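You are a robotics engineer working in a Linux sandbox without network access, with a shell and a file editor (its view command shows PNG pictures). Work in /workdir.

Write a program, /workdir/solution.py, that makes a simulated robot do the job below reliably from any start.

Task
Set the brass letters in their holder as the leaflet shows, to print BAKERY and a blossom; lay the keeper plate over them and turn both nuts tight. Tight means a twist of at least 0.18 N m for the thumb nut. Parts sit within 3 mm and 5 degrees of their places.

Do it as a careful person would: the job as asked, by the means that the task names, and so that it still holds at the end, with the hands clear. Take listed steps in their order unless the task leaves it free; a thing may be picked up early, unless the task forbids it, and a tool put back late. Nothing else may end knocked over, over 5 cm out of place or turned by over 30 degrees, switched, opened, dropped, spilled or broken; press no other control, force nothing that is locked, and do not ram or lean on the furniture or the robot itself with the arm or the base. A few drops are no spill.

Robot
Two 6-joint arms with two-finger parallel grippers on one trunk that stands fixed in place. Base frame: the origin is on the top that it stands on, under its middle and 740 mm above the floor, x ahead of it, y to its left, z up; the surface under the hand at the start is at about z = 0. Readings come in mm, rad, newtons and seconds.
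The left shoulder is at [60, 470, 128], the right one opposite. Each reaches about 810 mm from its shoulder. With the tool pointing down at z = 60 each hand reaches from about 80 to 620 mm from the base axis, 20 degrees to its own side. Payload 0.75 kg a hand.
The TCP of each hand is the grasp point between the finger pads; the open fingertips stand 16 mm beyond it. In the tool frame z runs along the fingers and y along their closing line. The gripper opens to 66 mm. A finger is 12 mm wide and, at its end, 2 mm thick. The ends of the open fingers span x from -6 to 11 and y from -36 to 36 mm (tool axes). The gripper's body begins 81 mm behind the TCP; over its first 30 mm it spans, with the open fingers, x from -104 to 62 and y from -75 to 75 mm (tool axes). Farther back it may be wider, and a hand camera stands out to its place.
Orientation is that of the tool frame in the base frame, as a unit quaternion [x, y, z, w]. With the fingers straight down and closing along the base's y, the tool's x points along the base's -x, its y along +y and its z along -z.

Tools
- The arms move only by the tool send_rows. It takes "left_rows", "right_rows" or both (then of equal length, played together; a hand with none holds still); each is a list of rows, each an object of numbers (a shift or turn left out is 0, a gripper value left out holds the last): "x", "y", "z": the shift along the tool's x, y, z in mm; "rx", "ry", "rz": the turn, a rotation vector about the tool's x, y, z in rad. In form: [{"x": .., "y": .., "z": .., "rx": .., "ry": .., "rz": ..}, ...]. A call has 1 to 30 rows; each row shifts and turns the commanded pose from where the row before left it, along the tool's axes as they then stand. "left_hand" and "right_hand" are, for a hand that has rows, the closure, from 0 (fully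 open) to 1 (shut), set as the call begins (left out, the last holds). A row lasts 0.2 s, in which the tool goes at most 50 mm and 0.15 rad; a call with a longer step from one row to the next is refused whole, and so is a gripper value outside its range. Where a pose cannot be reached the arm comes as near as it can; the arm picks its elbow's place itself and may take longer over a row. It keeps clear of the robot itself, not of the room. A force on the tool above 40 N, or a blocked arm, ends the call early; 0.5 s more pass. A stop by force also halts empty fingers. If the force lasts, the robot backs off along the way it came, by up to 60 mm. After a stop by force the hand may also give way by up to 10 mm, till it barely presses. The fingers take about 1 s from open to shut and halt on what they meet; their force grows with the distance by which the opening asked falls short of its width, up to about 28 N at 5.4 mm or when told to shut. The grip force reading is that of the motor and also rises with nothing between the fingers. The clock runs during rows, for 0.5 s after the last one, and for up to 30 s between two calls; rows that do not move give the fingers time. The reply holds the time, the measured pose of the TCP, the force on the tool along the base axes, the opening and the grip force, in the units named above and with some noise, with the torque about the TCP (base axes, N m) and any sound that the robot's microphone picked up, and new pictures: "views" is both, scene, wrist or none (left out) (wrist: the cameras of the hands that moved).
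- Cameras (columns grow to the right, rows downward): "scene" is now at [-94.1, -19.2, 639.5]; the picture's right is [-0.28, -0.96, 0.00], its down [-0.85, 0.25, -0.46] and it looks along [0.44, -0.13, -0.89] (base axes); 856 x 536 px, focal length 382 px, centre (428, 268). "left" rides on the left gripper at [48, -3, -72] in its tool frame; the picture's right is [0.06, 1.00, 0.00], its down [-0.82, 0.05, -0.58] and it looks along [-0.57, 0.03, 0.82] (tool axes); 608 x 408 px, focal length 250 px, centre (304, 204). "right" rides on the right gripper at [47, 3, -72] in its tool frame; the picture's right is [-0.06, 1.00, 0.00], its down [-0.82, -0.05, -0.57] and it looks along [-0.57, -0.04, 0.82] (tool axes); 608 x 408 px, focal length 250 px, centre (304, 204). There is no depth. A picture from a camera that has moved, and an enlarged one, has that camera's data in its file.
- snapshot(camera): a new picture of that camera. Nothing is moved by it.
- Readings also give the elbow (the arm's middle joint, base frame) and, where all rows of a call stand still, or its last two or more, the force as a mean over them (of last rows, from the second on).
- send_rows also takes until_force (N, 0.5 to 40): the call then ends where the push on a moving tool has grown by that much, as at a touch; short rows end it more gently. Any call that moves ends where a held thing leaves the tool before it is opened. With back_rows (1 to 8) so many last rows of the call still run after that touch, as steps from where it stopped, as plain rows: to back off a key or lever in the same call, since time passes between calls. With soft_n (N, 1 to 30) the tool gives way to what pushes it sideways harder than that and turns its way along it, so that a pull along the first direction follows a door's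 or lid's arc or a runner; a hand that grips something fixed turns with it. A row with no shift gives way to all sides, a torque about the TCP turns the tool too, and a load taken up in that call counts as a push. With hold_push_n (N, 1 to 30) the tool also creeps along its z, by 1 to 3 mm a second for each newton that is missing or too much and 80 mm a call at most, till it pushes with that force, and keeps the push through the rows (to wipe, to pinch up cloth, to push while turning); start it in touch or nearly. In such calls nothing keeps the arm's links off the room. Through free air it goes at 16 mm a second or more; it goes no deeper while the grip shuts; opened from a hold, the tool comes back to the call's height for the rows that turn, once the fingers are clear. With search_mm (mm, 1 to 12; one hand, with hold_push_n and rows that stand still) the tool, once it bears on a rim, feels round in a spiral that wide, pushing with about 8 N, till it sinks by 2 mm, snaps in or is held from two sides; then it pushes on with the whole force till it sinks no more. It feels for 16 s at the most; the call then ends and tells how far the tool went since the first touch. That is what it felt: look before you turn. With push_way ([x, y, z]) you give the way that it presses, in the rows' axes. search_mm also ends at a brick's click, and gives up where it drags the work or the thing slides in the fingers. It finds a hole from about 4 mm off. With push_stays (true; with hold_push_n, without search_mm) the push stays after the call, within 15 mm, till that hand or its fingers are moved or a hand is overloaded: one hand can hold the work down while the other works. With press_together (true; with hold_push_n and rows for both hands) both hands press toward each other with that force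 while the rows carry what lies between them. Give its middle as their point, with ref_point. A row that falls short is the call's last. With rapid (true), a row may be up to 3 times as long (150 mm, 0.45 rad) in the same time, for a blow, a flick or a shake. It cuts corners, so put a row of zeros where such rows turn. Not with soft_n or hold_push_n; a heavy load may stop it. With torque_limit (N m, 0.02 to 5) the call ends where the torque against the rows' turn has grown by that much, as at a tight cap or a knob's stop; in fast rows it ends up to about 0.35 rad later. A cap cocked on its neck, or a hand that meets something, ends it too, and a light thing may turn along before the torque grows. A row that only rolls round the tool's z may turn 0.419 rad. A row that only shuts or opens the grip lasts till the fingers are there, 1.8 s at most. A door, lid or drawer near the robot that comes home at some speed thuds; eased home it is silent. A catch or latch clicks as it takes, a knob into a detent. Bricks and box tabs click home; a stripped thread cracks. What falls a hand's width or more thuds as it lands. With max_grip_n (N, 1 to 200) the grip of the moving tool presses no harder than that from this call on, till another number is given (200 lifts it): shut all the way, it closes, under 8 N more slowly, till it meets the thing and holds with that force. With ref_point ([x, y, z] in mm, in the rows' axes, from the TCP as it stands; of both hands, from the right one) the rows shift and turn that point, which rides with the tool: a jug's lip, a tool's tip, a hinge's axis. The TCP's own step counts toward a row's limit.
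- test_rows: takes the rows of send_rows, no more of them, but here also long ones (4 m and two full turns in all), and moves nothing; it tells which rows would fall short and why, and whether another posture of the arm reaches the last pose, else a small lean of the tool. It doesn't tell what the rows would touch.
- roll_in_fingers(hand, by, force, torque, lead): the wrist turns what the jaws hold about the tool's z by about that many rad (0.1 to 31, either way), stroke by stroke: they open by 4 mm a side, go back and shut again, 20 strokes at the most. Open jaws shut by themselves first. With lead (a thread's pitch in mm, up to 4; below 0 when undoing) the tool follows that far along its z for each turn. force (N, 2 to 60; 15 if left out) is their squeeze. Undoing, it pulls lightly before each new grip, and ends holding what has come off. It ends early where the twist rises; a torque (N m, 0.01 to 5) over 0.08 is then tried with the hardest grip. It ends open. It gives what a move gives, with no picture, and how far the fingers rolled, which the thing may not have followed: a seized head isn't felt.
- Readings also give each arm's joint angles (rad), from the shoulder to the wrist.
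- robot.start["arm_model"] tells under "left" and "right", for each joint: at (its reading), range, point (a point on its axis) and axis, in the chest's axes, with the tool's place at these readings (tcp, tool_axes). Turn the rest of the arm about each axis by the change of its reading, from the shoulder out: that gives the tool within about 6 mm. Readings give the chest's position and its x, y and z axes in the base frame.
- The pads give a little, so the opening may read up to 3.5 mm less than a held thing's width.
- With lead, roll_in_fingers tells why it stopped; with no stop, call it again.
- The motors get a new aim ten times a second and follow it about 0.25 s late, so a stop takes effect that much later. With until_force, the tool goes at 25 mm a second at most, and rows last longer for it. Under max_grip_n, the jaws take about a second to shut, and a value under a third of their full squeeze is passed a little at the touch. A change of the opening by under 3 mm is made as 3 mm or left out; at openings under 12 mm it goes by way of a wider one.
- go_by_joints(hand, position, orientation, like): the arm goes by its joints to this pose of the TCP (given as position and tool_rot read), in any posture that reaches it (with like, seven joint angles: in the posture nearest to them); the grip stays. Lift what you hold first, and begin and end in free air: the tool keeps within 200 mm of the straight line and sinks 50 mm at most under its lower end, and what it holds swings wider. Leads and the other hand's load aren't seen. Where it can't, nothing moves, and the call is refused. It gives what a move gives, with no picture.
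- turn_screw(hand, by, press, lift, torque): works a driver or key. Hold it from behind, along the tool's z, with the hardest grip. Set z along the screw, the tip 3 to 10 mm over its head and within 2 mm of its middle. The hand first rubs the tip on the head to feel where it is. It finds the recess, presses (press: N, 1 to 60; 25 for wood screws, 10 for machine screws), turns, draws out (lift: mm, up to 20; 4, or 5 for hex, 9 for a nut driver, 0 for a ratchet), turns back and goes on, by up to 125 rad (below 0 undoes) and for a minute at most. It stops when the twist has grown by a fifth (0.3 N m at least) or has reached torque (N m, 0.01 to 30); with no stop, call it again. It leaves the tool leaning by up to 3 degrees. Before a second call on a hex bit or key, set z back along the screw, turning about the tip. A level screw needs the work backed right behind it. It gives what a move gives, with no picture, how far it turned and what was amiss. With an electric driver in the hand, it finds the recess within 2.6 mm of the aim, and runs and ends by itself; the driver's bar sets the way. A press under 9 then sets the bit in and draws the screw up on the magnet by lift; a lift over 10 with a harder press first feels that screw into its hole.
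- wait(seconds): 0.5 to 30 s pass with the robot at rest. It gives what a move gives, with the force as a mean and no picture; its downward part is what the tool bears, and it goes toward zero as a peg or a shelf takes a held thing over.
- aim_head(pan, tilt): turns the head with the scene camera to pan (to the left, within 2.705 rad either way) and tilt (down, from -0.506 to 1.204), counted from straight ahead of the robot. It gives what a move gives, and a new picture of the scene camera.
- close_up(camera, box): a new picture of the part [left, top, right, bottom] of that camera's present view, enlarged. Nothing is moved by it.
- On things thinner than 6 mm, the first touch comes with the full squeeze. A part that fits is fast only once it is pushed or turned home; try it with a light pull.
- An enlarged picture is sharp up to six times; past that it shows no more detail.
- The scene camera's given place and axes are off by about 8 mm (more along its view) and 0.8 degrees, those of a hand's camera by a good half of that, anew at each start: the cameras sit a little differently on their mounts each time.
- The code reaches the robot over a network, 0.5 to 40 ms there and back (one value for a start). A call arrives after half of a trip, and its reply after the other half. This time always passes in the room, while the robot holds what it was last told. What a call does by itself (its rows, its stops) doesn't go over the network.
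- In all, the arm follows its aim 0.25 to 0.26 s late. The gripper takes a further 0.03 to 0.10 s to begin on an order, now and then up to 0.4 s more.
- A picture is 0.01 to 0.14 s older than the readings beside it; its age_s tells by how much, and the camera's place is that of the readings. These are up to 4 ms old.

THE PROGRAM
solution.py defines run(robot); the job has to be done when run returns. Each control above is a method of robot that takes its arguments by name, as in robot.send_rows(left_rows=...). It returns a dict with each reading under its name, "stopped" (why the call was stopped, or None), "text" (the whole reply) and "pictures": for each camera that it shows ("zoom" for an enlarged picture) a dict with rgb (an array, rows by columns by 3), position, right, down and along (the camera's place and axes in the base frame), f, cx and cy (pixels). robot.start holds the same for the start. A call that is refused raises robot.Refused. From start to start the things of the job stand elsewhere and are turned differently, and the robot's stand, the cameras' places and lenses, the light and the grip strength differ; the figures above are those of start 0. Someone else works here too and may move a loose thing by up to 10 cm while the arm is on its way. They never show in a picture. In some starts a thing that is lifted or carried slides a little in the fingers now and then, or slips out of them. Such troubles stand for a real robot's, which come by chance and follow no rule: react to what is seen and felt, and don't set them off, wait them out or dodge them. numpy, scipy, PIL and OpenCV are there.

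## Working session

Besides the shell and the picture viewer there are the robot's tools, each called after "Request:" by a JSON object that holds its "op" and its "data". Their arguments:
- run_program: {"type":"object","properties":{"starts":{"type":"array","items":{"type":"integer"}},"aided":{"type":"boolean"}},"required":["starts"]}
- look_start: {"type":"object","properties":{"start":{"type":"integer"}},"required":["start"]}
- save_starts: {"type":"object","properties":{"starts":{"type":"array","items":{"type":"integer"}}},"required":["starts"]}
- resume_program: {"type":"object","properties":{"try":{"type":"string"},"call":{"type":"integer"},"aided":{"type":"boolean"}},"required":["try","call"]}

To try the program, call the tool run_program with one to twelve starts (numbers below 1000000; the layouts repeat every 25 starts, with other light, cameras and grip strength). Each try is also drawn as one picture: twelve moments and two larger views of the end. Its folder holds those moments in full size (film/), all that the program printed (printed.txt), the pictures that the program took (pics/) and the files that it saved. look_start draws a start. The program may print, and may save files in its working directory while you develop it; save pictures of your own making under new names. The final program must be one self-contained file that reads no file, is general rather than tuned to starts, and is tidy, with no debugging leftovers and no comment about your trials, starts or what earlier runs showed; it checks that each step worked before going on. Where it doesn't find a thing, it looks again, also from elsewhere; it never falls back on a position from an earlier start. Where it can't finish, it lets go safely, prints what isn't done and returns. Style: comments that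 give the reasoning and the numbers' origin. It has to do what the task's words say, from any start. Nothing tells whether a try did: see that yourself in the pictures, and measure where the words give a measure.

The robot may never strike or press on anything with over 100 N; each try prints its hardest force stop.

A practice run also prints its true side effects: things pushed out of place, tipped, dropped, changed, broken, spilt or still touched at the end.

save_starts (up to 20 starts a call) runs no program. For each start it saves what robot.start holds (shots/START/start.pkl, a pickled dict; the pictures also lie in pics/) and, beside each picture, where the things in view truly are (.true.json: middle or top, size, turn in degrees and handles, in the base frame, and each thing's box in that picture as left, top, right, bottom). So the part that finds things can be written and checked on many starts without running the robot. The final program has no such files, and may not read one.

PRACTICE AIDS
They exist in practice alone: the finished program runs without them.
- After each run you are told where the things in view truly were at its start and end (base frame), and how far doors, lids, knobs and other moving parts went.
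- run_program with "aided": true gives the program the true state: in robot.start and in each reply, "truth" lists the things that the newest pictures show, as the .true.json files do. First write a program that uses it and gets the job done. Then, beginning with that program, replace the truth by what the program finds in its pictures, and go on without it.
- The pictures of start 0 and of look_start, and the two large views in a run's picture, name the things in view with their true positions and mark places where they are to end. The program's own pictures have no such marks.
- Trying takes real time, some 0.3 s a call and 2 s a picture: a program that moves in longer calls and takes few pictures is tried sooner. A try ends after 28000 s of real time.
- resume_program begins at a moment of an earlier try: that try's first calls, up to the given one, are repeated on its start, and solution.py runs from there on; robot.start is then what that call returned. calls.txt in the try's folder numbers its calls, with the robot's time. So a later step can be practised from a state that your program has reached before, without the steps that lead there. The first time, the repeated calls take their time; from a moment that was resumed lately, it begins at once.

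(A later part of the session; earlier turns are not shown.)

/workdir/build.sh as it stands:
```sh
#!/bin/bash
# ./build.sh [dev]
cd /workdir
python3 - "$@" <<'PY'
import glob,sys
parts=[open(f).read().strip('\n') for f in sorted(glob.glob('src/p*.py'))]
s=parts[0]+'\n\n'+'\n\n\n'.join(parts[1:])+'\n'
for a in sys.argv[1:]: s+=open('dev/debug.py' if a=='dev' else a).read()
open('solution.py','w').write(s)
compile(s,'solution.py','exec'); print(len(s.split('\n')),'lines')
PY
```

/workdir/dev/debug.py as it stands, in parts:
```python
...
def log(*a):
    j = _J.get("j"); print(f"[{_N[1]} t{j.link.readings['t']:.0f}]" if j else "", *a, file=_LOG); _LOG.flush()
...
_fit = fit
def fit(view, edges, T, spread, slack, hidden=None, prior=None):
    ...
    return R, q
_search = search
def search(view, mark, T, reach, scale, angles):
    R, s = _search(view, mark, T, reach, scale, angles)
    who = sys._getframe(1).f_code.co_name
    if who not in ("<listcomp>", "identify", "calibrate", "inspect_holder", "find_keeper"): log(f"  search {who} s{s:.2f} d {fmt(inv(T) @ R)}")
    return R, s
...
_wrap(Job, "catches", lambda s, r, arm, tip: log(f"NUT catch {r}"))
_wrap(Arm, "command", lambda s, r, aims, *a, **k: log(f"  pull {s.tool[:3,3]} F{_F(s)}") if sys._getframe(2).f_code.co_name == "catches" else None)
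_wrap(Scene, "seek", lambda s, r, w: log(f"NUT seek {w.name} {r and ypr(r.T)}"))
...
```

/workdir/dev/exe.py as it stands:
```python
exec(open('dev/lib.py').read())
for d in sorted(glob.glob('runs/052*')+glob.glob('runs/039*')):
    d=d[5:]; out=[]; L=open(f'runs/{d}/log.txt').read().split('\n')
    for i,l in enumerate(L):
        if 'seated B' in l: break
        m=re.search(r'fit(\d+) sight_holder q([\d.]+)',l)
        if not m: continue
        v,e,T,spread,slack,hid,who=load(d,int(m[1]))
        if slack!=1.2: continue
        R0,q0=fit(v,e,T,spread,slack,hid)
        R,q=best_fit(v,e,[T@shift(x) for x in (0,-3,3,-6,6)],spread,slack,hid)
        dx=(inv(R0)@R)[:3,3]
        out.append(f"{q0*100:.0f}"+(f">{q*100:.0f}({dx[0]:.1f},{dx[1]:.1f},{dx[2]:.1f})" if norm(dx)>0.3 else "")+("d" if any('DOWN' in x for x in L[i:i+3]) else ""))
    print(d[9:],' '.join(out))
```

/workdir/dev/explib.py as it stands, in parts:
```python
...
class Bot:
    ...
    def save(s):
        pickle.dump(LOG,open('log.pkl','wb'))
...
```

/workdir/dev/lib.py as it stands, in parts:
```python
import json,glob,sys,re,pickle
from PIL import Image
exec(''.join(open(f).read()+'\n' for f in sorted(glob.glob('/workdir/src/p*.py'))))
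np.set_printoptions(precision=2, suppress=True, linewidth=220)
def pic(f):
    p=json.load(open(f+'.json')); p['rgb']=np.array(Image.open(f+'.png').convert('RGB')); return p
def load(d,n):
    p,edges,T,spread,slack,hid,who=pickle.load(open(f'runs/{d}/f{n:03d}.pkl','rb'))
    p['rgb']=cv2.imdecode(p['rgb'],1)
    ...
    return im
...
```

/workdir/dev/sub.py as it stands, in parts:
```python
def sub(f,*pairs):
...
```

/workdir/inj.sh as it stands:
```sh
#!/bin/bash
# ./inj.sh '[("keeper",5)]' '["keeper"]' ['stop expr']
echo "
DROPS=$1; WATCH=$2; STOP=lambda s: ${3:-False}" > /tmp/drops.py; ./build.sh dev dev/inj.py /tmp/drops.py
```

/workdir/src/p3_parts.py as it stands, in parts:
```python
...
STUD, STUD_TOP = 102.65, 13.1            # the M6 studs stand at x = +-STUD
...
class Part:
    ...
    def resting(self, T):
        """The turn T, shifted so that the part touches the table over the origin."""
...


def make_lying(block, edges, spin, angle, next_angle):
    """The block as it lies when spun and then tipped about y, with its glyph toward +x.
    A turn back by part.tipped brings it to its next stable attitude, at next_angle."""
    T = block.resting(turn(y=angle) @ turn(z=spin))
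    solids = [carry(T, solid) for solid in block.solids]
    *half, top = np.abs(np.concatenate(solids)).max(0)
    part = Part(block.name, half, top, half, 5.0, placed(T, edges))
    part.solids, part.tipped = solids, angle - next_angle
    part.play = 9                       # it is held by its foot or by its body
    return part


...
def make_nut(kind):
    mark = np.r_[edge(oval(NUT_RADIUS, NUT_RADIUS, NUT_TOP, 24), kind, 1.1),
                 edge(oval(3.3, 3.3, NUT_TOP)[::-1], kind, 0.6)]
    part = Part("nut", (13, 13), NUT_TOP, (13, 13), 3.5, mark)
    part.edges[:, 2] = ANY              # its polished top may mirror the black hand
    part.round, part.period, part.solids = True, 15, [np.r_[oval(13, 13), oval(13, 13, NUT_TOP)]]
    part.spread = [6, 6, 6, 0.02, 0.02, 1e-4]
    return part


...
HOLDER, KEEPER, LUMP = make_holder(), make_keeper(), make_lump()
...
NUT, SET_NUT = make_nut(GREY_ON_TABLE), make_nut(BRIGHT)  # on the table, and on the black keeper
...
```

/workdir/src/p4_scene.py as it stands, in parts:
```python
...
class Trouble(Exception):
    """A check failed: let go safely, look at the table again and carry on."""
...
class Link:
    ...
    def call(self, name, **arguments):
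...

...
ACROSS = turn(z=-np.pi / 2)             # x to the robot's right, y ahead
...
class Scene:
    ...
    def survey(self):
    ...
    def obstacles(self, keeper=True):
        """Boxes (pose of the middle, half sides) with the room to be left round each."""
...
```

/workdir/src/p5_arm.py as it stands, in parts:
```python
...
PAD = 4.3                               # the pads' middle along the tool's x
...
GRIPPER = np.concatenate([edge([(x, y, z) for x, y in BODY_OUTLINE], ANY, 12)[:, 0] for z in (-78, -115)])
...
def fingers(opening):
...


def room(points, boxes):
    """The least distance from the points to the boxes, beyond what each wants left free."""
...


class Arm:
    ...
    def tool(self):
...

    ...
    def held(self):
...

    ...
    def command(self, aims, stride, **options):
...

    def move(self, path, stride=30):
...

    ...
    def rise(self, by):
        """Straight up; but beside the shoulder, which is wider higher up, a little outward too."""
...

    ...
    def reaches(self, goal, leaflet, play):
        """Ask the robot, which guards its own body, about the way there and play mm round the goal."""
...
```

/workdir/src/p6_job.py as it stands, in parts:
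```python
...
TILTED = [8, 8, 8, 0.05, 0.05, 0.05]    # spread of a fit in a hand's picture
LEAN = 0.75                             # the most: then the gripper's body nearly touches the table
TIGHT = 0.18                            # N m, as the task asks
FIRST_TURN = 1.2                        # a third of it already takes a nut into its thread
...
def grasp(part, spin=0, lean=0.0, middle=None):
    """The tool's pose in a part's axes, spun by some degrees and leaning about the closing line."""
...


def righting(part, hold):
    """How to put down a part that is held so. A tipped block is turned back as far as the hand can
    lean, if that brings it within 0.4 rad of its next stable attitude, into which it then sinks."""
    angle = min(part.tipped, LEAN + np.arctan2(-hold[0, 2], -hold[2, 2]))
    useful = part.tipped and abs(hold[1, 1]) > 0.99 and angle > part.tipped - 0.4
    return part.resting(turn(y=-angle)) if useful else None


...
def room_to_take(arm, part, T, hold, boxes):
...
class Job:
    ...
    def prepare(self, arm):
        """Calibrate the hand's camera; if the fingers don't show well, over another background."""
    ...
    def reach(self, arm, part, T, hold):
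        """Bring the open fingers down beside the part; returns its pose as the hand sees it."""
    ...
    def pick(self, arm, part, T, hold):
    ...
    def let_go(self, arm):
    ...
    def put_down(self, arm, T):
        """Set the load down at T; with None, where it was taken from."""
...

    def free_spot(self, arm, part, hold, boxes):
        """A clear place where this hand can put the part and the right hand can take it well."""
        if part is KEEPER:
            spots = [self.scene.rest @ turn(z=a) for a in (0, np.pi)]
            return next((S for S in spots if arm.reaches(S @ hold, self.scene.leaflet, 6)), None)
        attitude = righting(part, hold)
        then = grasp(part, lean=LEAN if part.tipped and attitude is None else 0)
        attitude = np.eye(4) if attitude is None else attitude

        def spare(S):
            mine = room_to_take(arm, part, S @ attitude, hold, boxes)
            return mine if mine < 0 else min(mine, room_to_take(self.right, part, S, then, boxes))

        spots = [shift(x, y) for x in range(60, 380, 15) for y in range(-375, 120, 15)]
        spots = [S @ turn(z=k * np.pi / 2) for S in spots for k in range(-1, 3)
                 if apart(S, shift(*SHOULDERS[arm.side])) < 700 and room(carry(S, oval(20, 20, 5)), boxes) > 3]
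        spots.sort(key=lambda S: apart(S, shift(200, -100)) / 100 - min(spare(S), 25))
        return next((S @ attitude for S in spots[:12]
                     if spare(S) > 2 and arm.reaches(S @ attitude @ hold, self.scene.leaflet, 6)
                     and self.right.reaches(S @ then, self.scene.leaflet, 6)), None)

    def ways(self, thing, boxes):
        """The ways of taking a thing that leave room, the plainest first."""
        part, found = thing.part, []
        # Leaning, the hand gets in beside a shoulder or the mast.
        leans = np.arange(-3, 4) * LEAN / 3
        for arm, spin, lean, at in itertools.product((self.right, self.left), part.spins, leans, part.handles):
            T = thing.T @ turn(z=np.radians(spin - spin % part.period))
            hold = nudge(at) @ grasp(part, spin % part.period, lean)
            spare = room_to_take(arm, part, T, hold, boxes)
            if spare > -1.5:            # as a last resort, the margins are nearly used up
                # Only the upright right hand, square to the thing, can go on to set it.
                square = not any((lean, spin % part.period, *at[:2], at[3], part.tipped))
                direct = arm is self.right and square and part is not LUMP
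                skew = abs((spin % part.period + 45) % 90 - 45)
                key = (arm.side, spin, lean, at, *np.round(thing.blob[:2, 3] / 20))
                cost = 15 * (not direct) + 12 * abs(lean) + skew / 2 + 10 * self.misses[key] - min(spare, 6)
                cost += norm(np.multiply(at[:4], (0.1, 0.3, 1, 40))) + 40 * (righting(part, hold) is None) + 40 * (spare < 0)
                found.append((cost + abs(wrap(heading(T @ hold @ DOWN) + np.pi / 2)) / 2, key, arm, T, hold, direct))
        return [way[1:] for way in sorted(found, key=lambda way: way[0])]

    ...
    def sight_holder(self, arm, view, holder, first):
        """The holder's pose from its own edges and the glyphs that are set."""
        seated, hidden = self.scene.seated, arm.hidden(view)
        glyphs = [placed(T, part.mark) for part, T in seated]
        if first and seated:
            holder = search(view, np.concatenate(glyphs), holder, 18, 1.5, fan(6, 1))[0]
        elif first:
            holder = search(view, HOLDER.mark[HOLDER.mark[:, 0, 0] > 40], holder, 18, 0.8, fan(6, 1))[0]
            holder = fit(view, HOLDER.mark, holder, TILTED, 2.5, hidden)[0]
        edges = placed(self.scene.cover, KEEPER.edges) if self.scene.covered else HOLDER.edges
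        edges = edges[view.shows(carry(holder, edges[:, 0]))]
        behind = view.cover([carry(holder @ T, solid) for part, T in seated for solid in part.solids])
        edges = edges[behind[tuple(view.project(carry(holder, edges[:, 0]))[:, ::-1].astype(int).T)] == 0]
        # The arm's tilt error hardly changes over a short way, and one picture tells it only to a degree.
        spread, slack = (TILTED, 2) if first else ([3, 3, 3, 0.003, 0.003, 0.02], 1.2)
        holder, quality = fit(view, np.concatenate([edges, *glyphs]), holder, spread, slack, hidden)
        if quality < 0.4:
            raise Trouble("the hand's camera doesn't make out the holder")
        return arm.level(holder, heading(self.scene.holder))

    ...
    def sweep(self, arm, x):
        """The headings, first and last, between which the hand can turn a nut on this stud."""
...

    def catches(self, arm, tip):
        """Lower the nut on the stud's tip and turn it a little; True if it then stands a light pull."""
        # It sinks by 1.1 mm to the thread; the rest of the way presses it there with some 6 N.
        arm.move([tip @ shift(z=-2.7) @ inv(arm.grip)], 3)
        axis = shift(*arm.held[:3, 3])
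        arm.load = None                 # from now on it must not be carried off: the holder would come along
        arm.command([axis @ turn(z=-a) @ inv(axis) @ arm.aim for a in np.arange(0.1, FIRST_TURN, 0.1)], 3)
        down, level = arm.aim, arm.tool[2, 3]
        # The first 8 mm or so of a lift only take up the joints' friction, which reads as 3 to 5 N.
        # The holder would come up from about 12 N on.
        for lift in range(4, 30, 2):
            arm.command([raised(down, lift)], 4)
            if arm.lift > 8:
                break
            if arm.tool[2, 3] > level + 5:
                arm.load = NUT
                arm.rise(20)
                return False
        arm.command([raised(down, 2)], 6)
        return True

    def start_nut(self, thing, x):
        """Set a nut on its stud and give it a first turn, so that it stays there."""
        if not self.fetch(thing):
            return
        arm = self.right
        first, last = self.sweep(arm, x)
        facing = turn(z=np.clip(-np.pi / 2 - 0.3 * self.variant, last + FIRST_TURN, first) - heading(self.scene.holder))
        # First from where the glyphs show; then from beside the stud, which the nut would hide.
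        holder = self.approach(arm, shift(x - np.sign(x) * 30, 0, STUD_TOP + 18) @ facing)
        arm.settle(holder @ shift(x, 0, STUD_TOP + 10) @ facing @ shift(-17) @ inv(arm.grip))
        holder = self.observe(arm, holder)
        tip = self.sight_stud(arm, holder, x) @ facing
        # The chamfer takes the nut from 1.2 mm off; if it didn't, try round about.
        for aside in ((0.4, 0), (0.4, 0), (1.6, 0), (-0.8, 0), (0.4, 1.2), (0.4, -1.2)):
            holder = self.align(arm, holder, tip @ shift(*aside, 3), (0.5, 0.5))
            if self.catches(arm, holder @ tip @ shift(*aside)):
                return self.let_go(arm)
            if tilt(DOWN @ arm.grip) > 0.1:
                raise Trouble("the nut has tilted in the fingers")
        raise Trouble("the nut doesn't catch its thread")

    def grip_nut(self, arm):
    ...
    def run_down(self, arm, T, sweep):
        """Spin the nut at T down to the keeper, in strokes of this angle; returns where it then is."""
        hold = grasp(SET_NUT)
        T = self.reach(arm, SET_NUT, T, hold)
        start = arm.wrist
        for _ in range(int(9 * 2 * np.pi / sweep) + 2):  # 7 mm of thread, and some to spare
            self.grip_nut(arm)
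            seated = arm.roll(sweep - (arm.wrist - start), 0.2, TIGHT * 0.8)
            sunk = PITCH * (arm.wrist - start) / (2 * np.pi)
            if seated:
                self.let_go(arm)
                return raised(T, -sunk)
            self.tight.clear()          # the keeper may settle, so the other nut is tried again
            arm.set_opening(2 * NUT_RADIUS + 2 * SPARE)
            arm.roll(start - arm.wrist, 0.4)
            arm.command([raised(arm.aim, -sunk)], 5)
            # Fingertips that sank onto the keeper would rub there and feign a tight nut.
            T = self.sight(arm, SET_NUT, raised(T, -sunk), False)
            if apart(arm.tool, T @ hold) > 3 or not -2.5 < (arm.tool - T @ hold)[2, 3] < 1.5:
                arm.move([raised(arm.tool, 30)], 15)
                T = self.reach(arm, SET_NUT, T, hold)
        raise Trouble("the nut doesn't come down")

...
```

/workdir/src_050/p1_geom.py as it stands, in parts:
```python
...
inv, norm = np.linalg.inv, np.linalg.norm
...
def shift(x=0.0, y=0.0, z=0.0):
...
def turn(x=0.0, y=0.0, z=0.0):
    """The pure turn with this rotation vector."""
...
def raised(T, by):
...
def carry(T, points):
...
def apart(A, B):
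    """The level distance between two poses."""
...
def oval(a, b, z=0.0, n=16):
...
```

```bash
cd /workdir && sed -i 's/if slack!=1.2: continue/if slack!=2: continue/' dev/exe.py && python3 dev/exe.py | paste -s | tr '\t' ';'; cat > /tmp/e.py <<'E'
exec(open('dev/sub.py').read())
sub('src/p6_job.py',
'''        holder, quality = fit(view, np.concatenate([edges, *glyphs]), holder, spread, slack, hidden)
''','''        # Only the pocket's end and a stud tell an empty holder's place lengthwise; the load may have hidden them.
        guesses = [holder @ shift(x) for x in ((0,) if seated or first else (0, -3, 3, -6, 6))]
        holder, quality = best_fit(view, np.concatenate([edges, *glyphs]), guesses, spread, slack, hidden)
''')
sub('dev/debug.py','''_search = search
''','''_best_fit = best_fit
def best_fit(view, edges, guesses, *a, **k):
    if sys._getframe(1).f_code.co_name != "sight_holder": return _best_fit(view, edges, guesses, *a, **k)
    def sight_holder(T): return fit(view, edges, T, *a, **k)
    return sight_holder(max(guesses, key=lambda T: _fit(view, edges, T, *a, **k)[1]) if len(guesses) > 1 else guesses[0])
_search = search
''')
E
python3 /tmp/e.py; cat > dev/qs.py <<'E'
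import re,glob,sys,collections
import numpy as np
Q=collections.defaultdict(list); S=collections.Counter()
for d in sorted(sum((glob.glob(f'runs/{a}*') for a in sys.argv[1:]),[])):
    cur=None
    for l in open(d+'/log.txt'):
        m=re.search(r'PICK \w+ (\w+)',l)
        if m: cur={'keeper':'keeper','nut':'nut'}.get(m[1],'block')
        m=re.search(r'fit(\d+) (\w+) q([\d.]+)',l)
        if m: Q[m[2],cur].append((float(m[3]),d[14:]+':'+m[1]))
        m=re.search(r'catch (\w+)',l)
        if m: S['catch'+m[1]]+=1
        m=re.search(r'NUT (tw\S+)',l)
        if m: S[m[1]]+=1
        m=re.search(r'DOWN \[([^\]]*)\]',l)
        if m:
            v=np.array(m[1].split(),float); S['down',cur,bool(v[2]<3)]+=1
for k,v in sorted(Q.items(),key=str):
    v.sort(); print(k,len(v),'med',v[len(v)//2][0],' '.join(f"{q}@{w}" for q,w in v[:6]))
print(dict(S))
E
python3 dev/qs.py 052
```

```text
53 85;56 77>77(1.6,0.0,0.5);60 88;65 64>77(-0.1,1.2,-4.0);72 82;73 88;74 85>87(-1.9,-0.1,-0.6);92 79;100 79;101 83;102 71;103 80;104 78>79(-1.8,-0.0,-0.6);105 77;106 77;107 74;108 76>78(-1.8,-0.1,-0.4);109 82;110 79 74>77(-1.9,-0.1,-0.5);111 79
('check_grip', 'block') 457 med 0.92 0.08@101:21 0.65@110:34 0.8@107:92 0.81@107:84 0.81@107:88 0.82@102:49
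('check_grip', 'keeper') 73 med 0.92 0.7@107:127 0.71@104:89 0.74@102:92 0.74@103:139 0.77@101:97 0.77@103:141
('check_grip', 'nut') 167 med 0.95 0.71@100:124 0.81@102:97 0.82@109:99 0.84@102:126 0.84@106:141 0.84@107:131
('sight', 'block') 324 med 0.95 0.01@105:28 0.06@100:1 0.08@107:21 0.09@108:1 0.84@103:71 0.84@105:62
('sight', 'keeper') 27 med 0.92 0.85@102:85 0.85@102:86 0.87@107:111 0.87@110:128 0.88@108:94 0.89@107:109
('sight', 'nut') 588 med 0.89 0.68@100:122 0.72@100:123 0.73@102:143 0.74@102:140 0.74@104:129 0.74@108:146
('sight_holder', 'block') 328 med 0.94 0.26@109:8 0.46@110:17 0.47@110:21 0.48@110:15 0.5@110:13 0.5@110:23
('sight_holder', 'keeper') 61 med 1.0 0.93@106:92 0.94@101:92 0.94@102:89 0.94@103:116 0.94@107:114 0.96@105:90
('sight_holder', 'nut') 130 med 0.94 0.75@101:105 0.75@103:179 0.76@103:185 0.77@103:181 0.77@103:183 0.78@106:113
{('down', 'block', True): 84, ('down', 'keeper', False): 14, 'catchTrue': 24, 'tw0.29+': 23, 'tw0.29-': 13, 'tw0.25-': 8, 'tw0.22-': 6, 'tw0.20+': 6, 'tw0.22+': 2, 'tw0.25+': 5, ('down', 'block', False): 7, ('down', 'keeper', True): 2}
```

```bash
cd /workdir && for d in runs/052* runs/039* runs/035*; do echo -n "${d:5:3}:${d:14} f$(grep "opening 0.0" $d/log.txt | tail -8 | sed 's/.*f//' | sort -n | sed -n 4p) "; grep -o "tw0.*" $d/log.txt | sed 's/tw0.//' | paste -s -d' '; done | paste - - - | column -t -s$'\t'
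```

```text
(no output)
```

```bash
cd /workdir && for d in runs/052* runs/039* runs/035*; do echo -n "${d:14} f$(grep "opening 0.0" $d/log.txt | tail -8 | sed 's/.*f//' | sort -n | sed -n 4p) "; grep -o "tw0.*" $d/log.txt | sed 's/tw0.//' | paste -s -d' '; done | sort -k2.2n | paste - - 
```

```text
100 f32.9 29+ 29+ 29+	101 f21.2 29- 25- 22- 20+ 29- 25- 22+ 29- 25+
102 f21.1 29- 25- 22- 20+ 29- 25- 22+ 29- 25- 22- 20+	103 f32.8 29- 25+ 29+ 29- 25+
104 f33.2 29+ 29+ 29+	105 f29.9 29+ 29+ 29+
106 f22.2 29- 25- 22- 20+ 29- 25- 22- 20+ 29- 25- 22- 20+	107 f32.7 29+ 29+ 29+
108 f32.9 29+ 29+ 29+	109 f33.0 29+ 29+ 29+
110 f25.0 29+ 29- 25+ 29+	111 f26.0 29+ 29+ 29- 25+
53 f33.1 29+ 29+ 29+	56 f28.9 29+ 29+ 29+
59 f30.7 29- 25+ 29+ 29+	60 f31.9 29+ 29- 25+ 29+
61 f24.9 29- 25+ 29- 25+ 29+	63 f32.8 29+ 29- 25+ 29+
64 f32.9 29+ 29+ 29+	65 f27.9 29- 25- 22+ 29- 25- 22+ 29- 25+
66 f25.1 29- 25+ 29+ 29- 25+	67 f23.2 29+ 29- 25- 22- 20+ 29- 25+
68 f32.9 29+ 29- 25+ 29+	69 f32.8 29+ 29+ 29+
70 f28.1 29+ 29+ 29+	72 f33.0 29+ 29+ 29+
73 f28.9 29- 25+ 29- 25+ 29- 25- 22+	74 f33.0 29+
8 f25.0 29- 25+ 29- 25+ 29+	92 f33.0 29+ 29+ 29+
```

```bash
cd /workdir && grep -l "twist\|slip" dev/*.py | head; grep -n "aim_head" runs/052_start106/calls.txt | tail -5 | cut -c1-60; grep -n "aim_head" runs/052_start108/calls.txt | tail -5 | cut -c1-60; cat > /tmp/x.py <<'E'

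def yaw(j):
    j.link.call("snapshot", camera="right")
    t = [x for x in j.link.readings.get("truth") or [] if "nut" in x["name"]]
    return [(x["centre"], x["yaw"]) for x in t]
def run(robot):
    j = _J["j"] = Job(robot); arm = j.right
    j.prepare(j.left); j.prepare(arm); j.scene.survey()
    print([x for x in j.link.readings["truth"] if "nut" in x["name"]][0])
    x = STUD; first, last = j.sweep(arm, x)
    T = shift(*j.scene.nuts[x][:3, 3]) @ turn(z=first)
    def Mz(): return round(j.link.readings["right_torque"][2] * 100)
    def series(n, step):
        out = []
        for k in range(n):
            j.link.call("send_rows", right_rows=[{"rz": step / 3}] * 3, ref_point=[PAD, 0., 0.])
            arm.aim = arm.aim @ shift(PAD) @ turn(z=step) @ shift(-PAD); out.append(Mz())
        return out
    for dz in (0, -2, 2):
        T = j.reach(arm, SET_NUT, T, raised(grasp(SET_NUT, middle=PAD), dz))
        print("dz", dz, "free", series(8, 0.03), yaw(j))
        j.grip_nut(arm)
        print(" grip", arm.opening, j.link.readings["right_finger_force"], series(24, 0.03), yaw(j))
        j.let_go(arm)
E
./build.sh dev /tmp/x.py
```

```text
dev/inj.py
589:589 1043.1 s aim_head
619:619 1093.5 s aim_head
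664:664 1152.9 s aim_head
824:824 1489.3 s aim_head
892:892 1628.1 s aim_head
537:537 903.1 s aim_head
565:565 949.4 s aim_head
608:608 1004.6 s aim_head
750:750 1258.4 s aim_head
781:781 1319.4 s aim_head
1638 lines
```

Request:
{"op": "resume_program", "data": {"try": "052_start106", "call": 892, "aided": true}}

```text
start 106: the program ran to its end; ended at 1824 s after 153 calls; force stops 0; side effects: none; picture: runs/053_start106/film.png
truly, at the start (base frame, mm): letter b block middle [21.0, 147.0, 12.0], turned 145.0 degrees; letter a block middle [59.0, -72.0, 12.0], turned -52.0 degrees; letter k block middle [213.0, 218.0, 12.0], turned 68.0 degrees; letter e block middle [124.0, 173.0, 12.0], turned 76.0 degrees; letter r block middle [26.0, -319.0, 12.0], turned 119.0 degrees; letter y block middle [212.0, 141.0, 12.0], turned -152.0 degrees; blossom block middle [37.0, -198.0, 12.0], turned 68.0 degrees; keeper plate middle [312.0, -34.0, 17.0], turned -87.0 degrees; thumb nut middle [47.0, 247.0, 5.0], turned 72.0 degrees; thumb nut middle [275.0, -208.0, 5.0], turned -80.0 degrees; keeper rest middle [312.0, -34.0, 7.0], turned -87.0 degrees; type holder middle [160.0, -60.0, 20.0], turned -90.0 degrees; leaflet middle [500.0, -20.0, 133.0], turned -84.0 degrees; letter p block middle [70.0, 130.0, 12.0], turned -86.0 degrees; letter f block middle [80.0, -330.0, 12.0], turned -85.0 degrees
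truly, at the end (base frame, mm): letter b block middle [161.0, -120.0, 26.0], turned -90.0 degrees; letter a block middle [160.0, -101.0, 26.0], turned -90.0 degrees; letter k block middle [160.0, -80.0, 26.0], turned -90.0 degrees; letter e block middle [160.0, -61.0, 26.0], turned -90.0 degrees; letter r block middle [160.0, -42.0, 26.0], turned -90.0 degrees; letter y block middle [160.0, -22.0, 26.0], turned -90.0 degrees; blossom block middle [160.0, -3.0, 26.0], turned 90.0 degrees; keeper plate middle [160.0, -60.0, 24.0], turned -90.0 degrees; thumb nut middle [161.0, 43.0, 32.0], turned 174.0 degrees; thumb nut middle [161.0, -162.0, 32.0], turned -103.0 degrees; type holder middle [161.0, -60.0, 20.0], turned -90.0 degrees; letter f block middle [80.0, -330.0, 12.0], turned -85.0 degrees; keeper rest middle [311.0, -34.0, 7.0], turned -86.0 degrees; letter p block middle [70.0, 130.0, 12.0], turned -86.0 degrees; cake slice blank right side middle [217.0, 693.0, 1.0], turned to -0.0 degrees (shut 90.0, open 0.0); cake slice blank right ear middle [109.0, 660.0, 1.0], turned to -0.0 degrees (shut 107.0, open 0.0)
truly, parts that move: cake slice blank right side turns from 90 (shut) to 0 (open) degrees: -0 at the start, -0 to -0 on the way, -0 at the end; cake slice blank right ear turns from 107 (shut) to 0 (open) degrees: -0 at the start, -0 to -0 on the way, -0 at the end; cake slice blank heel wall turns from 90 (shut) to 0 (open) degrees: -0 at the start, -0 to -0 on the way, -0 at the end
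{'name': 'thumb nut', 'centre': [159.0, 42.0, 32.0], 'size': [26.0, 26.0, 10.0], 'yaw': 174.0, 'tilt': 0, 'foot_top_z': [26.0, 37.0]}
dz 0 free [11, 9, 6, 11, 8, 10, 11, 4] [([159.0, 42.0, 32.0], 174.0), ([159.0, -163.0, 32.0], -99.0)]
 grip 24.3 22.1 [25, 27, 28, 34, 32, 31, 27, 24, 25, 6, 14, 10, 12, 11, 16, 20, 22, 20, 10, 8, 4, 6, 7, 11] [([160.0, 42.0, 32.0], 174.0), ([161.0, -163.0, 32.0], -100.0)]
dz -2 free [8, 4, 7, 12, 9, 11, 9, -3] [([160.0, 42.0, 32.0], 174.0), ([161.0, -163.0, 32.0], -100.0)]
 grip 24.3 21.8 [25, 27, 29, 32, 32, 24, 30, 24, 22, 24, 22, 21, 8, 15, 7, 7, 16, 18, 24, 24, 22, 24, 31, 23] [([160.0, 42.0, 32.0], 174.0), ([161.0, -163.0, 32.0], -101.0)]
dz 2 free [7, 12, 10, 7, 8, -1, 6, 10] [([160.0, 42.0, 32.0], 174.0), ([161.0, -163.0, 32.0], -101.0)]
 grip 24.6 22.5 [9, 14, 29, 32, 37, 34, 35, 24, 30, 25, 24, 12, 12, 5, 18, 20, 24, 27, 23, 26, 1, 7, 2, 11] [([160.0, 42.0, 32.0], 174.0), ([161.0, -163.0, 32.0], -103.0)]
```

```bash
cd /workdir
cat > /tmp/e.py <<'E'
exec(open('dev/sub.py').read())
sub('src/p3_parts.py',
'''    """The block as it lies when spun and then tipped about y, with its glyph toward +x.''','''    """A block or nut as it lies when spun and then tipped about y, with its top toward +x.''',
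'''    part.solids, part.tipped = solids, angle - next_angle
''','''    part.solids, part.spread, part.tipped = solids, block.spread, angle - next_angle
''',
'''    part.spread = [6, 6, 6, 0.02, 0.02, 1e-4]
''','''    part.spread = [6, 6, 6, 0.02, 0.02, 1e-4]
    part.lying = [make_lying(part, part.edges, 0, np.pi / 2, 0)]  # on its rim
''')
s=open('src/p6_job.py').read()
a=s.index('    def catches(self'); b=s.index('    def start_nut(')
s=s[:a]+'''    def stays(self, arm):
        """True if the nut between the fingers stands a light pull; else it is lifted off its stud."""
        arm.load = None                 # in its thread it must not be carried off: the holder would come along
        down, level = arm.aim, arm.tool[2, 3]
        # The first 8 mm or so of a lift only take up the joints' friction, which reads as 3 to 5 N.
        # The holder would come up from about 12 N on.
        for lift in range(4, 30, 2):
            arm.command([raised(down, lift)], 4)
            if arm.lift > 8:
                break
            if arm.tool[2, 3] > level + 5:
                arm.load = NUT
                arm.rise(20)
                return False
        arm.command([raised(down, 2)], 6)
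        return True

    def catches(self, arm, tip):
        """Lower the nut on the stud's tip and turn it a little; True if it then stays there."""
        # It sinks by 1.1 mm to the thread; the rest of the way presses it there with some 6 N.
        arm.move([tip @ shift(z=-2.7) @ inv(arm.grip)], 3)
        axis, arm.load = shift(*arm.held[:3, 3]), None
        arm.command([axis @ turn(z=-a) @ inv(axis) @ arm.aim for a in np.arange(0.1, FIRST_TURN, 0.1)], 3)
        return self.stays(arm)

    def turn_over(self, arm):
        """A nut takes the thread from one side only, and both look alike. The hand leans by
        86 degrees from one extreme to the other, so the nut is stood on its rim halfway."""
        standing = NUT.lying[0]
        hold = grasp(standing, lean=LEAN)
        spot = self.free_spot(arm, standing, hold, self.scene.obstacles(), then_lean=LEAN)
        if spot is None:
            raise Trouble("there is no room to turn the nut over")
        spot = spot @ inv(righting(standing, hold))
        self.put_down(arm, spot)
        for part in (NUT, standing):
            self.pick(arm, part, spot, grasp(part, lean=LEAN))
            self.put_down(arm, spot @ part.resting(turn(y=-2 * LEAN)))

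'''+s[b:]
open('src/p6_job.py','w').write(s)
sub('src/p6_job.py',
'''    def free_spot(self, arm, part, hold, boxes):''','''    def free_spot(self, arm, part, hold, boxes, then_lean=0):''',
'''lean=LEAN if part.tipped and attitude is None else 0)''','''lean=LEAN if part.tipped and attitude is None else then_lean)''',
'''        raise Trouble("the nut doesn't catch its thread")''','''        self.turn_over(arm)
        raise Trouble("the nut didn't catch its thread")''',
'''        raise Trouble("the nut doesn't come down")''','''        self.grip_nut(arm)
        arm.grip = inv(hold)
        if not self.stays(arm):
            self.turn_over(arm)
        raise Trouble("the nut didn't come down")''')
sub('dev/debug.py','''== "catches" else None''','''== "stays" else None''')
E
python3 /tmp/e.py; grep "aim_head" runs/051_start0/calls.txt | awk '$1>860{printf "%s ",$1}'; ./inj.sh '[]' '[]' 'len(s.scene.nuts)==1 and s.tight'
```

```text
870 896 1041 1172 1208 1326 1446 1485 1543 1705 lines
```

Request:
{"op": "resume_program", "data": {"try": "051_start0", "call": 896, "aided": true}}

```text
start 0: the program ran to its end; ended at 3031 s after 1273 calls; force stops 0; side effects: none; picture: runs/054_start0/film.png
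truly, at the start (base frame, mm): letter b block middle [324.0, 171.0, 12.0], turned 20.0 degrees; letter a block middle [-9.0, -131.0, 12.0], turned 118.0 degrees; letter k block middle [179.0, 214.0, 12.0], turned -90.0 degrees; letter e block middle [277.0, 20.0, 12.0], turned -103.0 degrees; letter r block middle [223.0, -477.0, 12.0], turned 126.0 degrees; letter y block middle [154.0, 119.0, 12.0], turned -99.0 degrees; blossom block middle [201.0, -341.0, 12.0], turned -2.0 degrees; keeper plate middle [255.0, -193.0, 17.0], turned -91.0 degrees; thumb nut middle [101.0, 333.0, 5.0], turned 2.0 degrees; thumb nut middle [288.0, -357.0, 5.0], turned 45.0 degrees; leaflet middle [478.0, -164.0, 133.0], turned -102.0 degrees; keeper rest middle [255.0, -193.0, 7.0], turned -91.0 degrees; type holder middle [160.0, -110.0, 20.0], turned -90.0 degrees; letter p block middle [70.0, 80.0, 12.0], turned -86.0 degrees; letter f block middle [80.0, -380.0, 12.0], turned -85.0 degrees; gold foil reel middle [560.0, -440.0, 50.0], turned 90.0 degrees
truly, at the end (base frame, mm): letter b block middle [160.0, -169.0, 26.0], turned -90.0 degrees; letter a block middle [160.0, -150.0, 26.0], turned -90.0 degrees; letter k block middle [160.0, -130.0, 26.0], turned -90.0 degrees; letter e block middle [160.0, -111.0, 26.0], turned -90.0 degrees; letter r block middle [160.0, -92.0, 26.0], turned -90.0 degrees; letter y block middle [160.0, -72.0, 26.0], turned -90.0 degrees; blossom block middle [160.0, -52.0, 26.0], turned -89.0 degrees; keeper plate middle [160.0, -110.0, 24.0], turned -90.0 degrees; thumb nut middle [101.0, 333.0, 5.0], turned 2.0 degrees; thumb nut middle [239.0, -45.0, 5.0], turned 77.0 degrees; cake slice blank right side middle [218.0, 642.0, 1.0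], turned to -0.0 degrees (shut 90.0, open 0.0); letter f block middle [80.0, -380.0, 12.0], turned -85.0 degrees; cake slice blank right ear middle [109.0, 610.0, 1.0], turned to -0.0 degrees (shut 107.0, open 0.0); cake slice blank middle [208.0, 700.0, 1.0], turned -90.0 degrees; silver foil reel middle [540.0, -520.0, 30.0], turned 90.0 degrees; keeper rest middle [274.0, -198.0, 7.0], turned -106.0 degrees
truly, parts that move: cake slice blank right side turns from 90 (shut) to 0 (open) degrees: -0 at the start, -0 to -0 on the way, -0 at the end; cake slice blank right ear turns from 107 (shut) to 0 (open) degrees: -0 at the start, -0 to -0 on the way, -0 at the end
Trying again: there is no room to turn the nut over.
Trying again: there is no room to turn the nut over.
Trying again: the hand's camera doesn't make out the holder.
Trying again: there is no room to turn the nut over.
Trying again: there is no room to turn the nut over.
Trying again: the hand's camera doesn't make out the holder.
Trying again: there is no room to turn the nut over.
Trying again: the nut has tilted in the fingers.
Trying again: the hand's camera doesn't make out the holder.
Trying again: there is no room to turn the nut over.
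Trying again: there is no room to turn the nut over.
Trying again: the hand's camera doesn't make out the holder.
Not done: tighten the right nut, tighten the left nut
```

```bash
cd /workdir && grep -c noreach runs/054_start0/log.txt; grep noreach runs/054_start0/log.txt | head -3 | cut -c1-200; grep -B6 "make out the holder" runs/054_start0/log.txt | head -8 | cut -c1-150; cat > /tmp/v.py <<'E'
exec(open('dev/lib.py').read())
sc=Scene(None); sc.holder=shift(160,-110,21)@ACROSS; sc.keeper=sc.holder; sc.rest=shift(255,-193,14)@ACROSS; sc.leaflet=shift(430,-160)@ACROSS
class A: side='right'
boxes=sc.obstacles(); st=NUT.lying[0]; hold=grasp(st,lean=LEAN); att=righting(st,hold)
S=shift(300,0)
print(st.half,st.top,att, [round(room_to_take(A,st,S@turn(z=k*np.pi/2)@att,hold,boxes),1) for k in range(4)],[round(room_to_take(A,st,S@turn(z=k*np.pi/2),hold,boxes),1) for k in range(4)])
for T in (S@att@hold,S@hold,S@grasp(NUT,lean=LEAN), S@NUT.resting(turn(y=-1.5))@grasp(NUT,lean=LEAN)):
    print(carry(T,GRIPPER)[:,2].min(), carry(T,fingers(40)[0][:8])[:,2].min())
E
python3 /tmp/v.py
```

```text
0
[305 t1836]   grip [ -0.    0.  -18.7] r[ 0.3  0.4 -0.1] w24.1
[306 t1838]  move right [ 160.9 -181.5   92.8] err [-3.7 -0.4 -3.1] r[-0.8  0.1  1. ] F[ 2.8  4.6 -0.5]
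[307 t1840]  settle right [ 160.9 -181.5   82.8] err [-3.2  0.8  0.3] r[-0.1 -0.2  0.1] lead [-5.6  3.   1.9] F[0.2 1.  2.8]
[309 t1840]   fit69 check_grip q0.90 d [ 0.2 -0.1  0.3] r[-0.4 -0.1  0. ]
[309 t1840]   grip [  0.1  -0.1 -18.5] r[-0.2  0.3 -0.1] w24.1
[309 t1840]   search sight_holder s0.08 d [ 4.7 12.   0. ] r[ 0. -0.  0.]
[309 t1840] TROUBLE the hand's camera doesn't make out the holder
--
[np.float64(5.250000000000001), np.float64(13.0)] 26.0 [[ 0.07  0.   -1.   12.97]
 [ 0.    1.    0.   -0.  ]
 [ 1.    0.    0.07  5.24]
 [ 0.    0.    0.    1.  ]] [np.float64(-3.3), np.float64(-101.6), np.float64(-132.0), np.float64(-183.9)] [np.float64(-131.4), np.float64(-182.9), np.float64(16.8), np.float64(1.0)]
0.7406795253510357 2.5115375136269726
40.58294606100279 4.522852867983666
39.08294606100279 3.0228528679836657
8.365159869030904 10.136017857306841
```

```bash
cd /workdir && grep "search sight_holder" runs/054_start0/log.txt | head -4 | cut -c1-100; grep -A1 "search sight_holder" runs/054_start0/log.txt | grep -o "fit[0-9]* sight_holder q[0-9.]*" | head -3; grep -h "search sight_holder" runs/052*/log.txt | awk '{print $5}' | sort | head -12 | paste -s; grep -h "fit[0-9]* sight_holder" runs/054_start0/log.txt | awk -F'[][ ]' '$2>=300 && $2<=312' | cut -c1-100;  cat > /tmp/v.py <<'E'
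exec(open('dev/lib.py').read())
ims=[]
fs=sorted(glob.glob('runs/054_start0/pics/*_zoom.json'),key=lambda f:int(f.split('/')[-1].split('_')[0]))
fs=[f for f in fs if 'true' not in f and json.load(open(f))['f']<300]
print(len(fs))
for f in fs[:3]: ims.append(np.array(Image.open(f[:-5]+'.png').convert('RGB').resize((456,306))))
Image.fromarray(np.hstack(ims)).save('pics/a.png')
E
python3 /tmp/v.py
```

```text
[38 t1513]   search sight_holder s0.62 d [1.3 2.  0. ] r[ 0.  0. -1.]
[178 t1682]   search sight_holder s0.39 d [1.3 0.7 0. ] r[ 0.  0. -0.]
[309 t1840]   search sight_holder s0.08 d [ 4.7 12.   0. ] r[ 0. -0.  0.]
[343 t1892]   search sight_holder s0.64 d [0.7 1.3 0. ] r[ 0. -0. -0.]
s0.24	s0.24	s0.25	s0.27	s0.27	s0.28	s0.29	s0.31	s0.31	s0.31	s0.32	s0.34
12
```

View /workdir/pics/a.png

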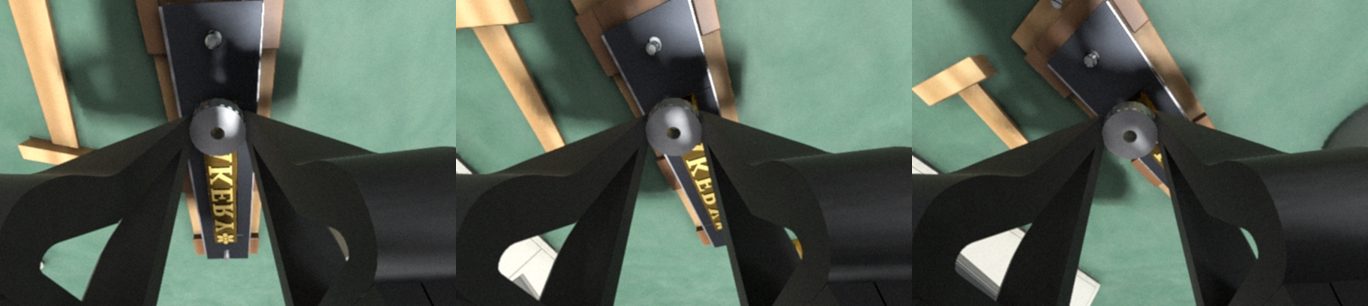

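```bash
cd /workdir && cat > /tmp/v.py <<'E'
exec(open('dev/lib.py').read())
class A: side='right'
st=NUT.lying[0]
for h,r in (((160,-110),(255,-193)),((110,-60),(225,-60)),((110,-110),(214,-118)),((160,-110),(290,-210))):
  sc=Scene(None); sc.holder=shift(*h,21)@ACROSS; sc.keeper=sc.holder; sc.rest=shift(*r,14)@ACROSS; sc.leaflet=shift(h[0]+230,-160)@ACROSS
  boxes=sc.obstacles()
  for ang in (1.4,):
    def spare(S):
        m=99
        for part in (NUT,st):
            hold=grasp(part,lean=LEAN)
            m=min(m,room_to_take(A,part,S,hold,boxes))
            if m<0: return m
            m=min(m,room_to_take(A,part,S@part.resting(turn(y=-ang)),hold,boxes))
            if m<0: return m
        return m
    out=[(round(spare(shift(x,y)@turn(z=k*np.pi/4)),1),x,y,k*45) for x in range(60,380,30) for y in range(-375,120,30) for k in range(8) if room(carry(shift(x,y),oval(20,20,5)),boxes)>3]
    out.sort(reverse=True); print(h,ang,sum(o[0]>2 for o in out),sum(o[0]>2 and o[3]%90==0 for o in out),[tuple(map(float,o)) for o in out[:7]])
E
python3 /tmp/v.py
```

```text
(160, -110) 1.4 64 39 [(11.8, 300.0, -315.0, 90.0), (11.8, 300.0, -345.0, 90.0), (11.8, 300.0, -375.0, 90.0), (11.8, 270.0, -345.0, 135.0), (11.8, 270.0, -375.0, 315.0), (11.8, 270.0, -375.0, 135.0), (11.8, 240.0, -345.0, 135.0)]
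(110, -60) 1.4 68 41 [(11.8, 240.0, -375.0, 270.0), (11.8, 210.0, -315.0, 135.0), (11.8, 210.0, -345.0, 315.0), (11.8, 210.0, -345.0, 135.0), (11.8, 210.0, -375.0, 135.0), (11.8, 180.0, -285.0, 135.0), (11.8, 180.0, -315.0, 135.0)]
(110, -110) 1.4 30 20 [(11.8, 240.0, -375.0, 270.0), (11.8, 210.0, -315.0, 135.0), (11.8, 210.0, -345.0, 135.0), (11.8, 210.0, -375.0, 135.0), (11.8, 180.0, -345.0, 135.0), (9.8, 210.0, -375.0, 315.0), (9.1, 240.0, -345.0, 270.0)]
(160, -110) 1.4 66 42 [(11.8, 300.0, -345.0, 90.0), (11.8, 300.0, -375.0, 90.0), (11.8, 270.0, -345.0, 135.0), (11.8, 270.0, -375.0, 315.0), (11.8, 270.0, -375.0, 135.0), (11.8, 240.0, -345.0, 135.0), (11.8, 240.0, -375.0, 270.0)]
```

```bash
cd /workdir && cat > /tmp/e.py <<'E'
exec(open('dev/sub.py').read())
s=open('src/p6_job.py').read()
a=s.index('    def free_spot(self'); b=s.index('    def ways(')
s=s[:a]+'''    def spot_for(self, uses, boxes):
        """A clear place on the table that suits all these uses: (arm, part, its attitude there, hold)."""
        def spare(S):
            least = 25
            for arm, part, attitude, hold in uses:
                if least > 0:
                    least = min(least, room_to_take(arm, part, S @ attitude, hold, boxes))
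            return least

        spots = [shift(x, y) for x in range(60, 380, 15) for y in range(-375, 120, 15)]
        spots = [S @ turn(z=k * np.pi / 2) for S in spots if room(carry(S, oval(20, 20, 5)), boxes) > 3
                 for k in range(-1, 3)]
        spots.sort(key=lambda S: apart(S, shift(200, -100)) / 100 - spare(S))
        return next((S for S in spots[:12] if spare(S) > 2 and all(
            arm.reaches(S @ attitude @ hold, self.scene.leaflet, 6) for arm, _, attitude, hold in uses)), None)

    def free_spot(self, arm, part, hold, boxes):
        """A pose in which this hand can put the part down and the right hand can take it well."""
        if part is KEEPER:
            spots = [self.scene.rest @ turn(z=a) for a in (0, np.pi)]
            return next((S for S in spots if arm.reaches(S @ hold, self.scene.leaflet, 6)), None)
        attitude = righting(part, hold)
        then = grasp(part, lean=LEAN if part.tipped and attitude is None else 0)
        attitude = shift() if attitude is None else attitude
        spot = self.spot_for([(arm, part, attitude, hold), (self.right, part, shift(), then)], boxes)
        return None if spot is None else spot @ attitude

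'''+s[b:]
a=s.index('    def turn_over(self'); b=s.index('    def start_nut(')
s=s[:a]+'''    def turn_over(self, arm):
        """A nut takes the thread from one side only, and both look alike. From one lean to the
        other the hand turns it by 80 degrees, so it is stood on its rim halfway."""
        stages = [(part, grasp(part, lean=LEAN), part.resting(turn(y=-LEAN - LOW_LEAN))) for part in (NUT, *NUT.lying)]
        uses = [(arm, part, attitude, hold) for part, hold, turned in stages for attitude in (turned, shift())]
        spot = self.spot_for([*uses, (arm, NUT, shift(), inv(arm.grip))], self.scene.obstacles())
        if spot is None:
            raise Trouble("there is no room to turn the nut over")
        self.put_down(arm, spot)
        for part, hold, turned in stages:
            self.pick(arm, part, spot, hold)
            self.put_down(arm, spot @ turned)

'''+s[b:]
open('src/p6_job.py','w').write(s)
sub('src/p6_job.py',
'''LEAN = 0.75                             # the most: then the gripper's body nearly touches the table
''','''LEAN, LOW_LEAN = 0.75, 0.65              # then the gripper's body nearly touches the table: at a block, at a nut
''',
'''    angle = min(part.tipped, LEAN + np.arctan2(''','''    angle = min(part.tipped, (LOW_LEAN if part in NUT.lying else LEAN) + np.arctan2(''',
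"-np.pi / 2 - 0.3 * self.variant","-np.pi / 2 - 0.15 * self.variant")
E
python3 /tmp/e.py; ./inj.sh '[]' '[]' 'len(s.scene.nuts)==1 and s.tight or s.link.readings["t"]>2400'
```

```text
1710 lines
```

Request:
{"op": "resume_program", "data": {"try": "051_start0", "call": 896, "aided": true}}

```text
start 0: the program ran to its end; ended at 1938 s after 315 calls; force stops 0; side effects: none; picture: runs/055_start0/film.png
truly, at the start (base frame, mm): letter b block middle [324.0, 171.0, 12.0], turned 20.0 degrees; letter a block middle [-9.0, -131.0, 12.0], turned 118.0 degrees; letter k block middle [179.0, 214.0, 12.0], turned -90.0 degrees; letter e block middle [277.0, 20.0, 12.0], turned -103.0 degrees; letter r block middle [223.0, -477.0, 12.0], turned 126.0 degrees; letter y block middle [154.0, 119.0, 12.0], turned -99.0 degrees; blossom block middle [201.0, -341.0, 12.0], turned -2.0 degrees; keeper plate middle [255.0, -193.0, 17.0], turned -91.0 degrees; thumb nut middle [101.0, 333.0, 5.0], turned 2.0 degrees; thumb nut middle [288.0, -357.0, 5.0], turned 45.0 degrees; leaflet middle [478.0, -164.0, 133.0], turned -102.0 degrees; keeper rest middle [255.0, -193.0, 7.0], turned -91.0 degrees; type holder middle [160.0, -110.0, 20.0], turned -90.0 degrees; letter p block middle [70.0, 80.0, 12.0], turned -86.0 degrees; letter f block middle [80.0, -380.0, 12.0], turned -85.0 degrees; gold foil reel middle [560.0, -440.0, 50.0], turned 90.0 degrees
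truly, at the end (base frame, mm): letter b block middle [159.0, -171.0, 26.0], turned -90.0 degrees; letter a block middle [159.0, -152.0, 26.0], turned -90.0 degrees; letter k block middle [159.0, -131.0, 26.0], turned -90.0 degrees; letter e block middle [159.0, -112.0, 26.0], turned -90.0 degrees; letter r block middle [159.0, -93.0, 26.0], turned -90.0 degrees; letter y block middle [159.0, -73.0, 26.0], turned -90.0 degrees; blossom block middle [159.0, -54.0, 26.0], turned -90.0 degrees; keeper plate middle [158.0, -112.0, 24.0], turned -90.0 degrees; thumb nut middle [101.0, 333.0, 5.0], turned 2.0 degrees; thumb nut middle [159.0, -213.0, 32.0], turned -54.0 degrees; cake slice blank right side middle [218.0, 642.0, 1.0], turned to -0.0 degrees (shut 90.0, open 0.0); letter f block middle [80.0, -380.0, 12.0], turned -85.0 degrees; cake slice blank right ear middle [109.0, 610.0, 1.0], turned to -0.0 degrees (shut 107.0, open 0.0); cake slice blank middle [208.0, 700.0, 1.0], turned -90.0 degrees; silver foil reel middle [540.0, -520.0, 30.0], turned 90.0 degrees; gold foil reel middle [560.0, -440.0, 50.0], turned 90.0 degrees
truly, parts that move: cake slice blank right side turns from 90 (shut) to 0 (open) degrees: -0 at the start, -0 to -0 on the way, -0 at the end; cake slice blank right ear turns from 107 (shut) to 0 (open) degrees: -0 at the start, -0 to -0 on the way, -0 at the end
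Trying again: the nut didn't catch its thread.
```

```bash
cd /workdir && awk -F'[][ ]' '$2>=110 && $2<=235' runs/055_start0/log.txt | grep "PICK\|PUT\|sight q\|check_grip q\|opening 0.0\|catch\|TROUBLE\|loose" | sed 's/  */ /g; s/ hold.*//; s/ tilt.*//' | cut -c1-85 | grep -v "check_grip q0.9" | head -30; grep -o "NUT tw.*" runs/055_start0/log.txt
```

```text
[111 t1588] fit26 check_grip q1.00 d [-0. -0. -0.] r[ 0. -0. 0.]
[119 t1597] NUT catch False
[121 t1601] fit28 check_grip q1.00 d [-0. 0. -0.1] r[-0.1 0. 0. ]
[135 t1615] NUT catch False
[140 t1615] PUT right [ 270. -360. 0.] h90.0
[149 t1632] PICK right nut [ 270. -360. 0.] h90.0
[153 t1638] fit32 sight q0.98 d [ 0.1 -0. 0. ] r[ 0. -0. 0.]
[155 t1641] fit33 sight q1.00 d [ 0.1 -0.3 -0.2] r[-0.1 0. 0. ]
[157 t1644] opening 0.0 -> 24.8 f28.1
[159 t1645] PUT right [ 270. -354.8 12.8] h90.0
[168 t1658] PICK right nut [ 270. -360. 0.] h90.0
[172 t1666] fit35 sight q0.90 d [-0. -0. -0.] r[-0.1 -0. 0. ]
[174 t1668] fit36 sight q0.91 d [ 0.2 -0.4 0.6] r[-0.2 0.3 0. ]
[176 t1672] opening 0.0 -> 24.8 f28.1
[178 t1673] fit37 check_grip q0.83 d [-0.5 -0.1 -0.4] r[-0.2 0.1 -0. ]
[178 t1673] PUT right [ 270. -347.2 5.2] h90.0
[187 t1687] TROUBLE the nut didn't catch its thread
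[194 t1692] loose nut:268,-366,-0 ?:-73,-340,-0 ?:275,-270,-0 ?:237,-258,-0 ?:271,-19
[195 t1692] PICK right nut [ 267.9 -365.7 0. ] h-90.2
[199 t1705] fit38 sight q0.85 d [-0. -0. 0.] r[-0.2 0.1 -0. ]
[201 t1708] fit39 sight q0.92 d [ 0.3 0.1 -0.4] r[0.2 0.1 0. ]
[203 t1711] opening 0.0 -> 24.8 f27.8
[232 t1742] NUT catch True
NUT tw0.29+
```

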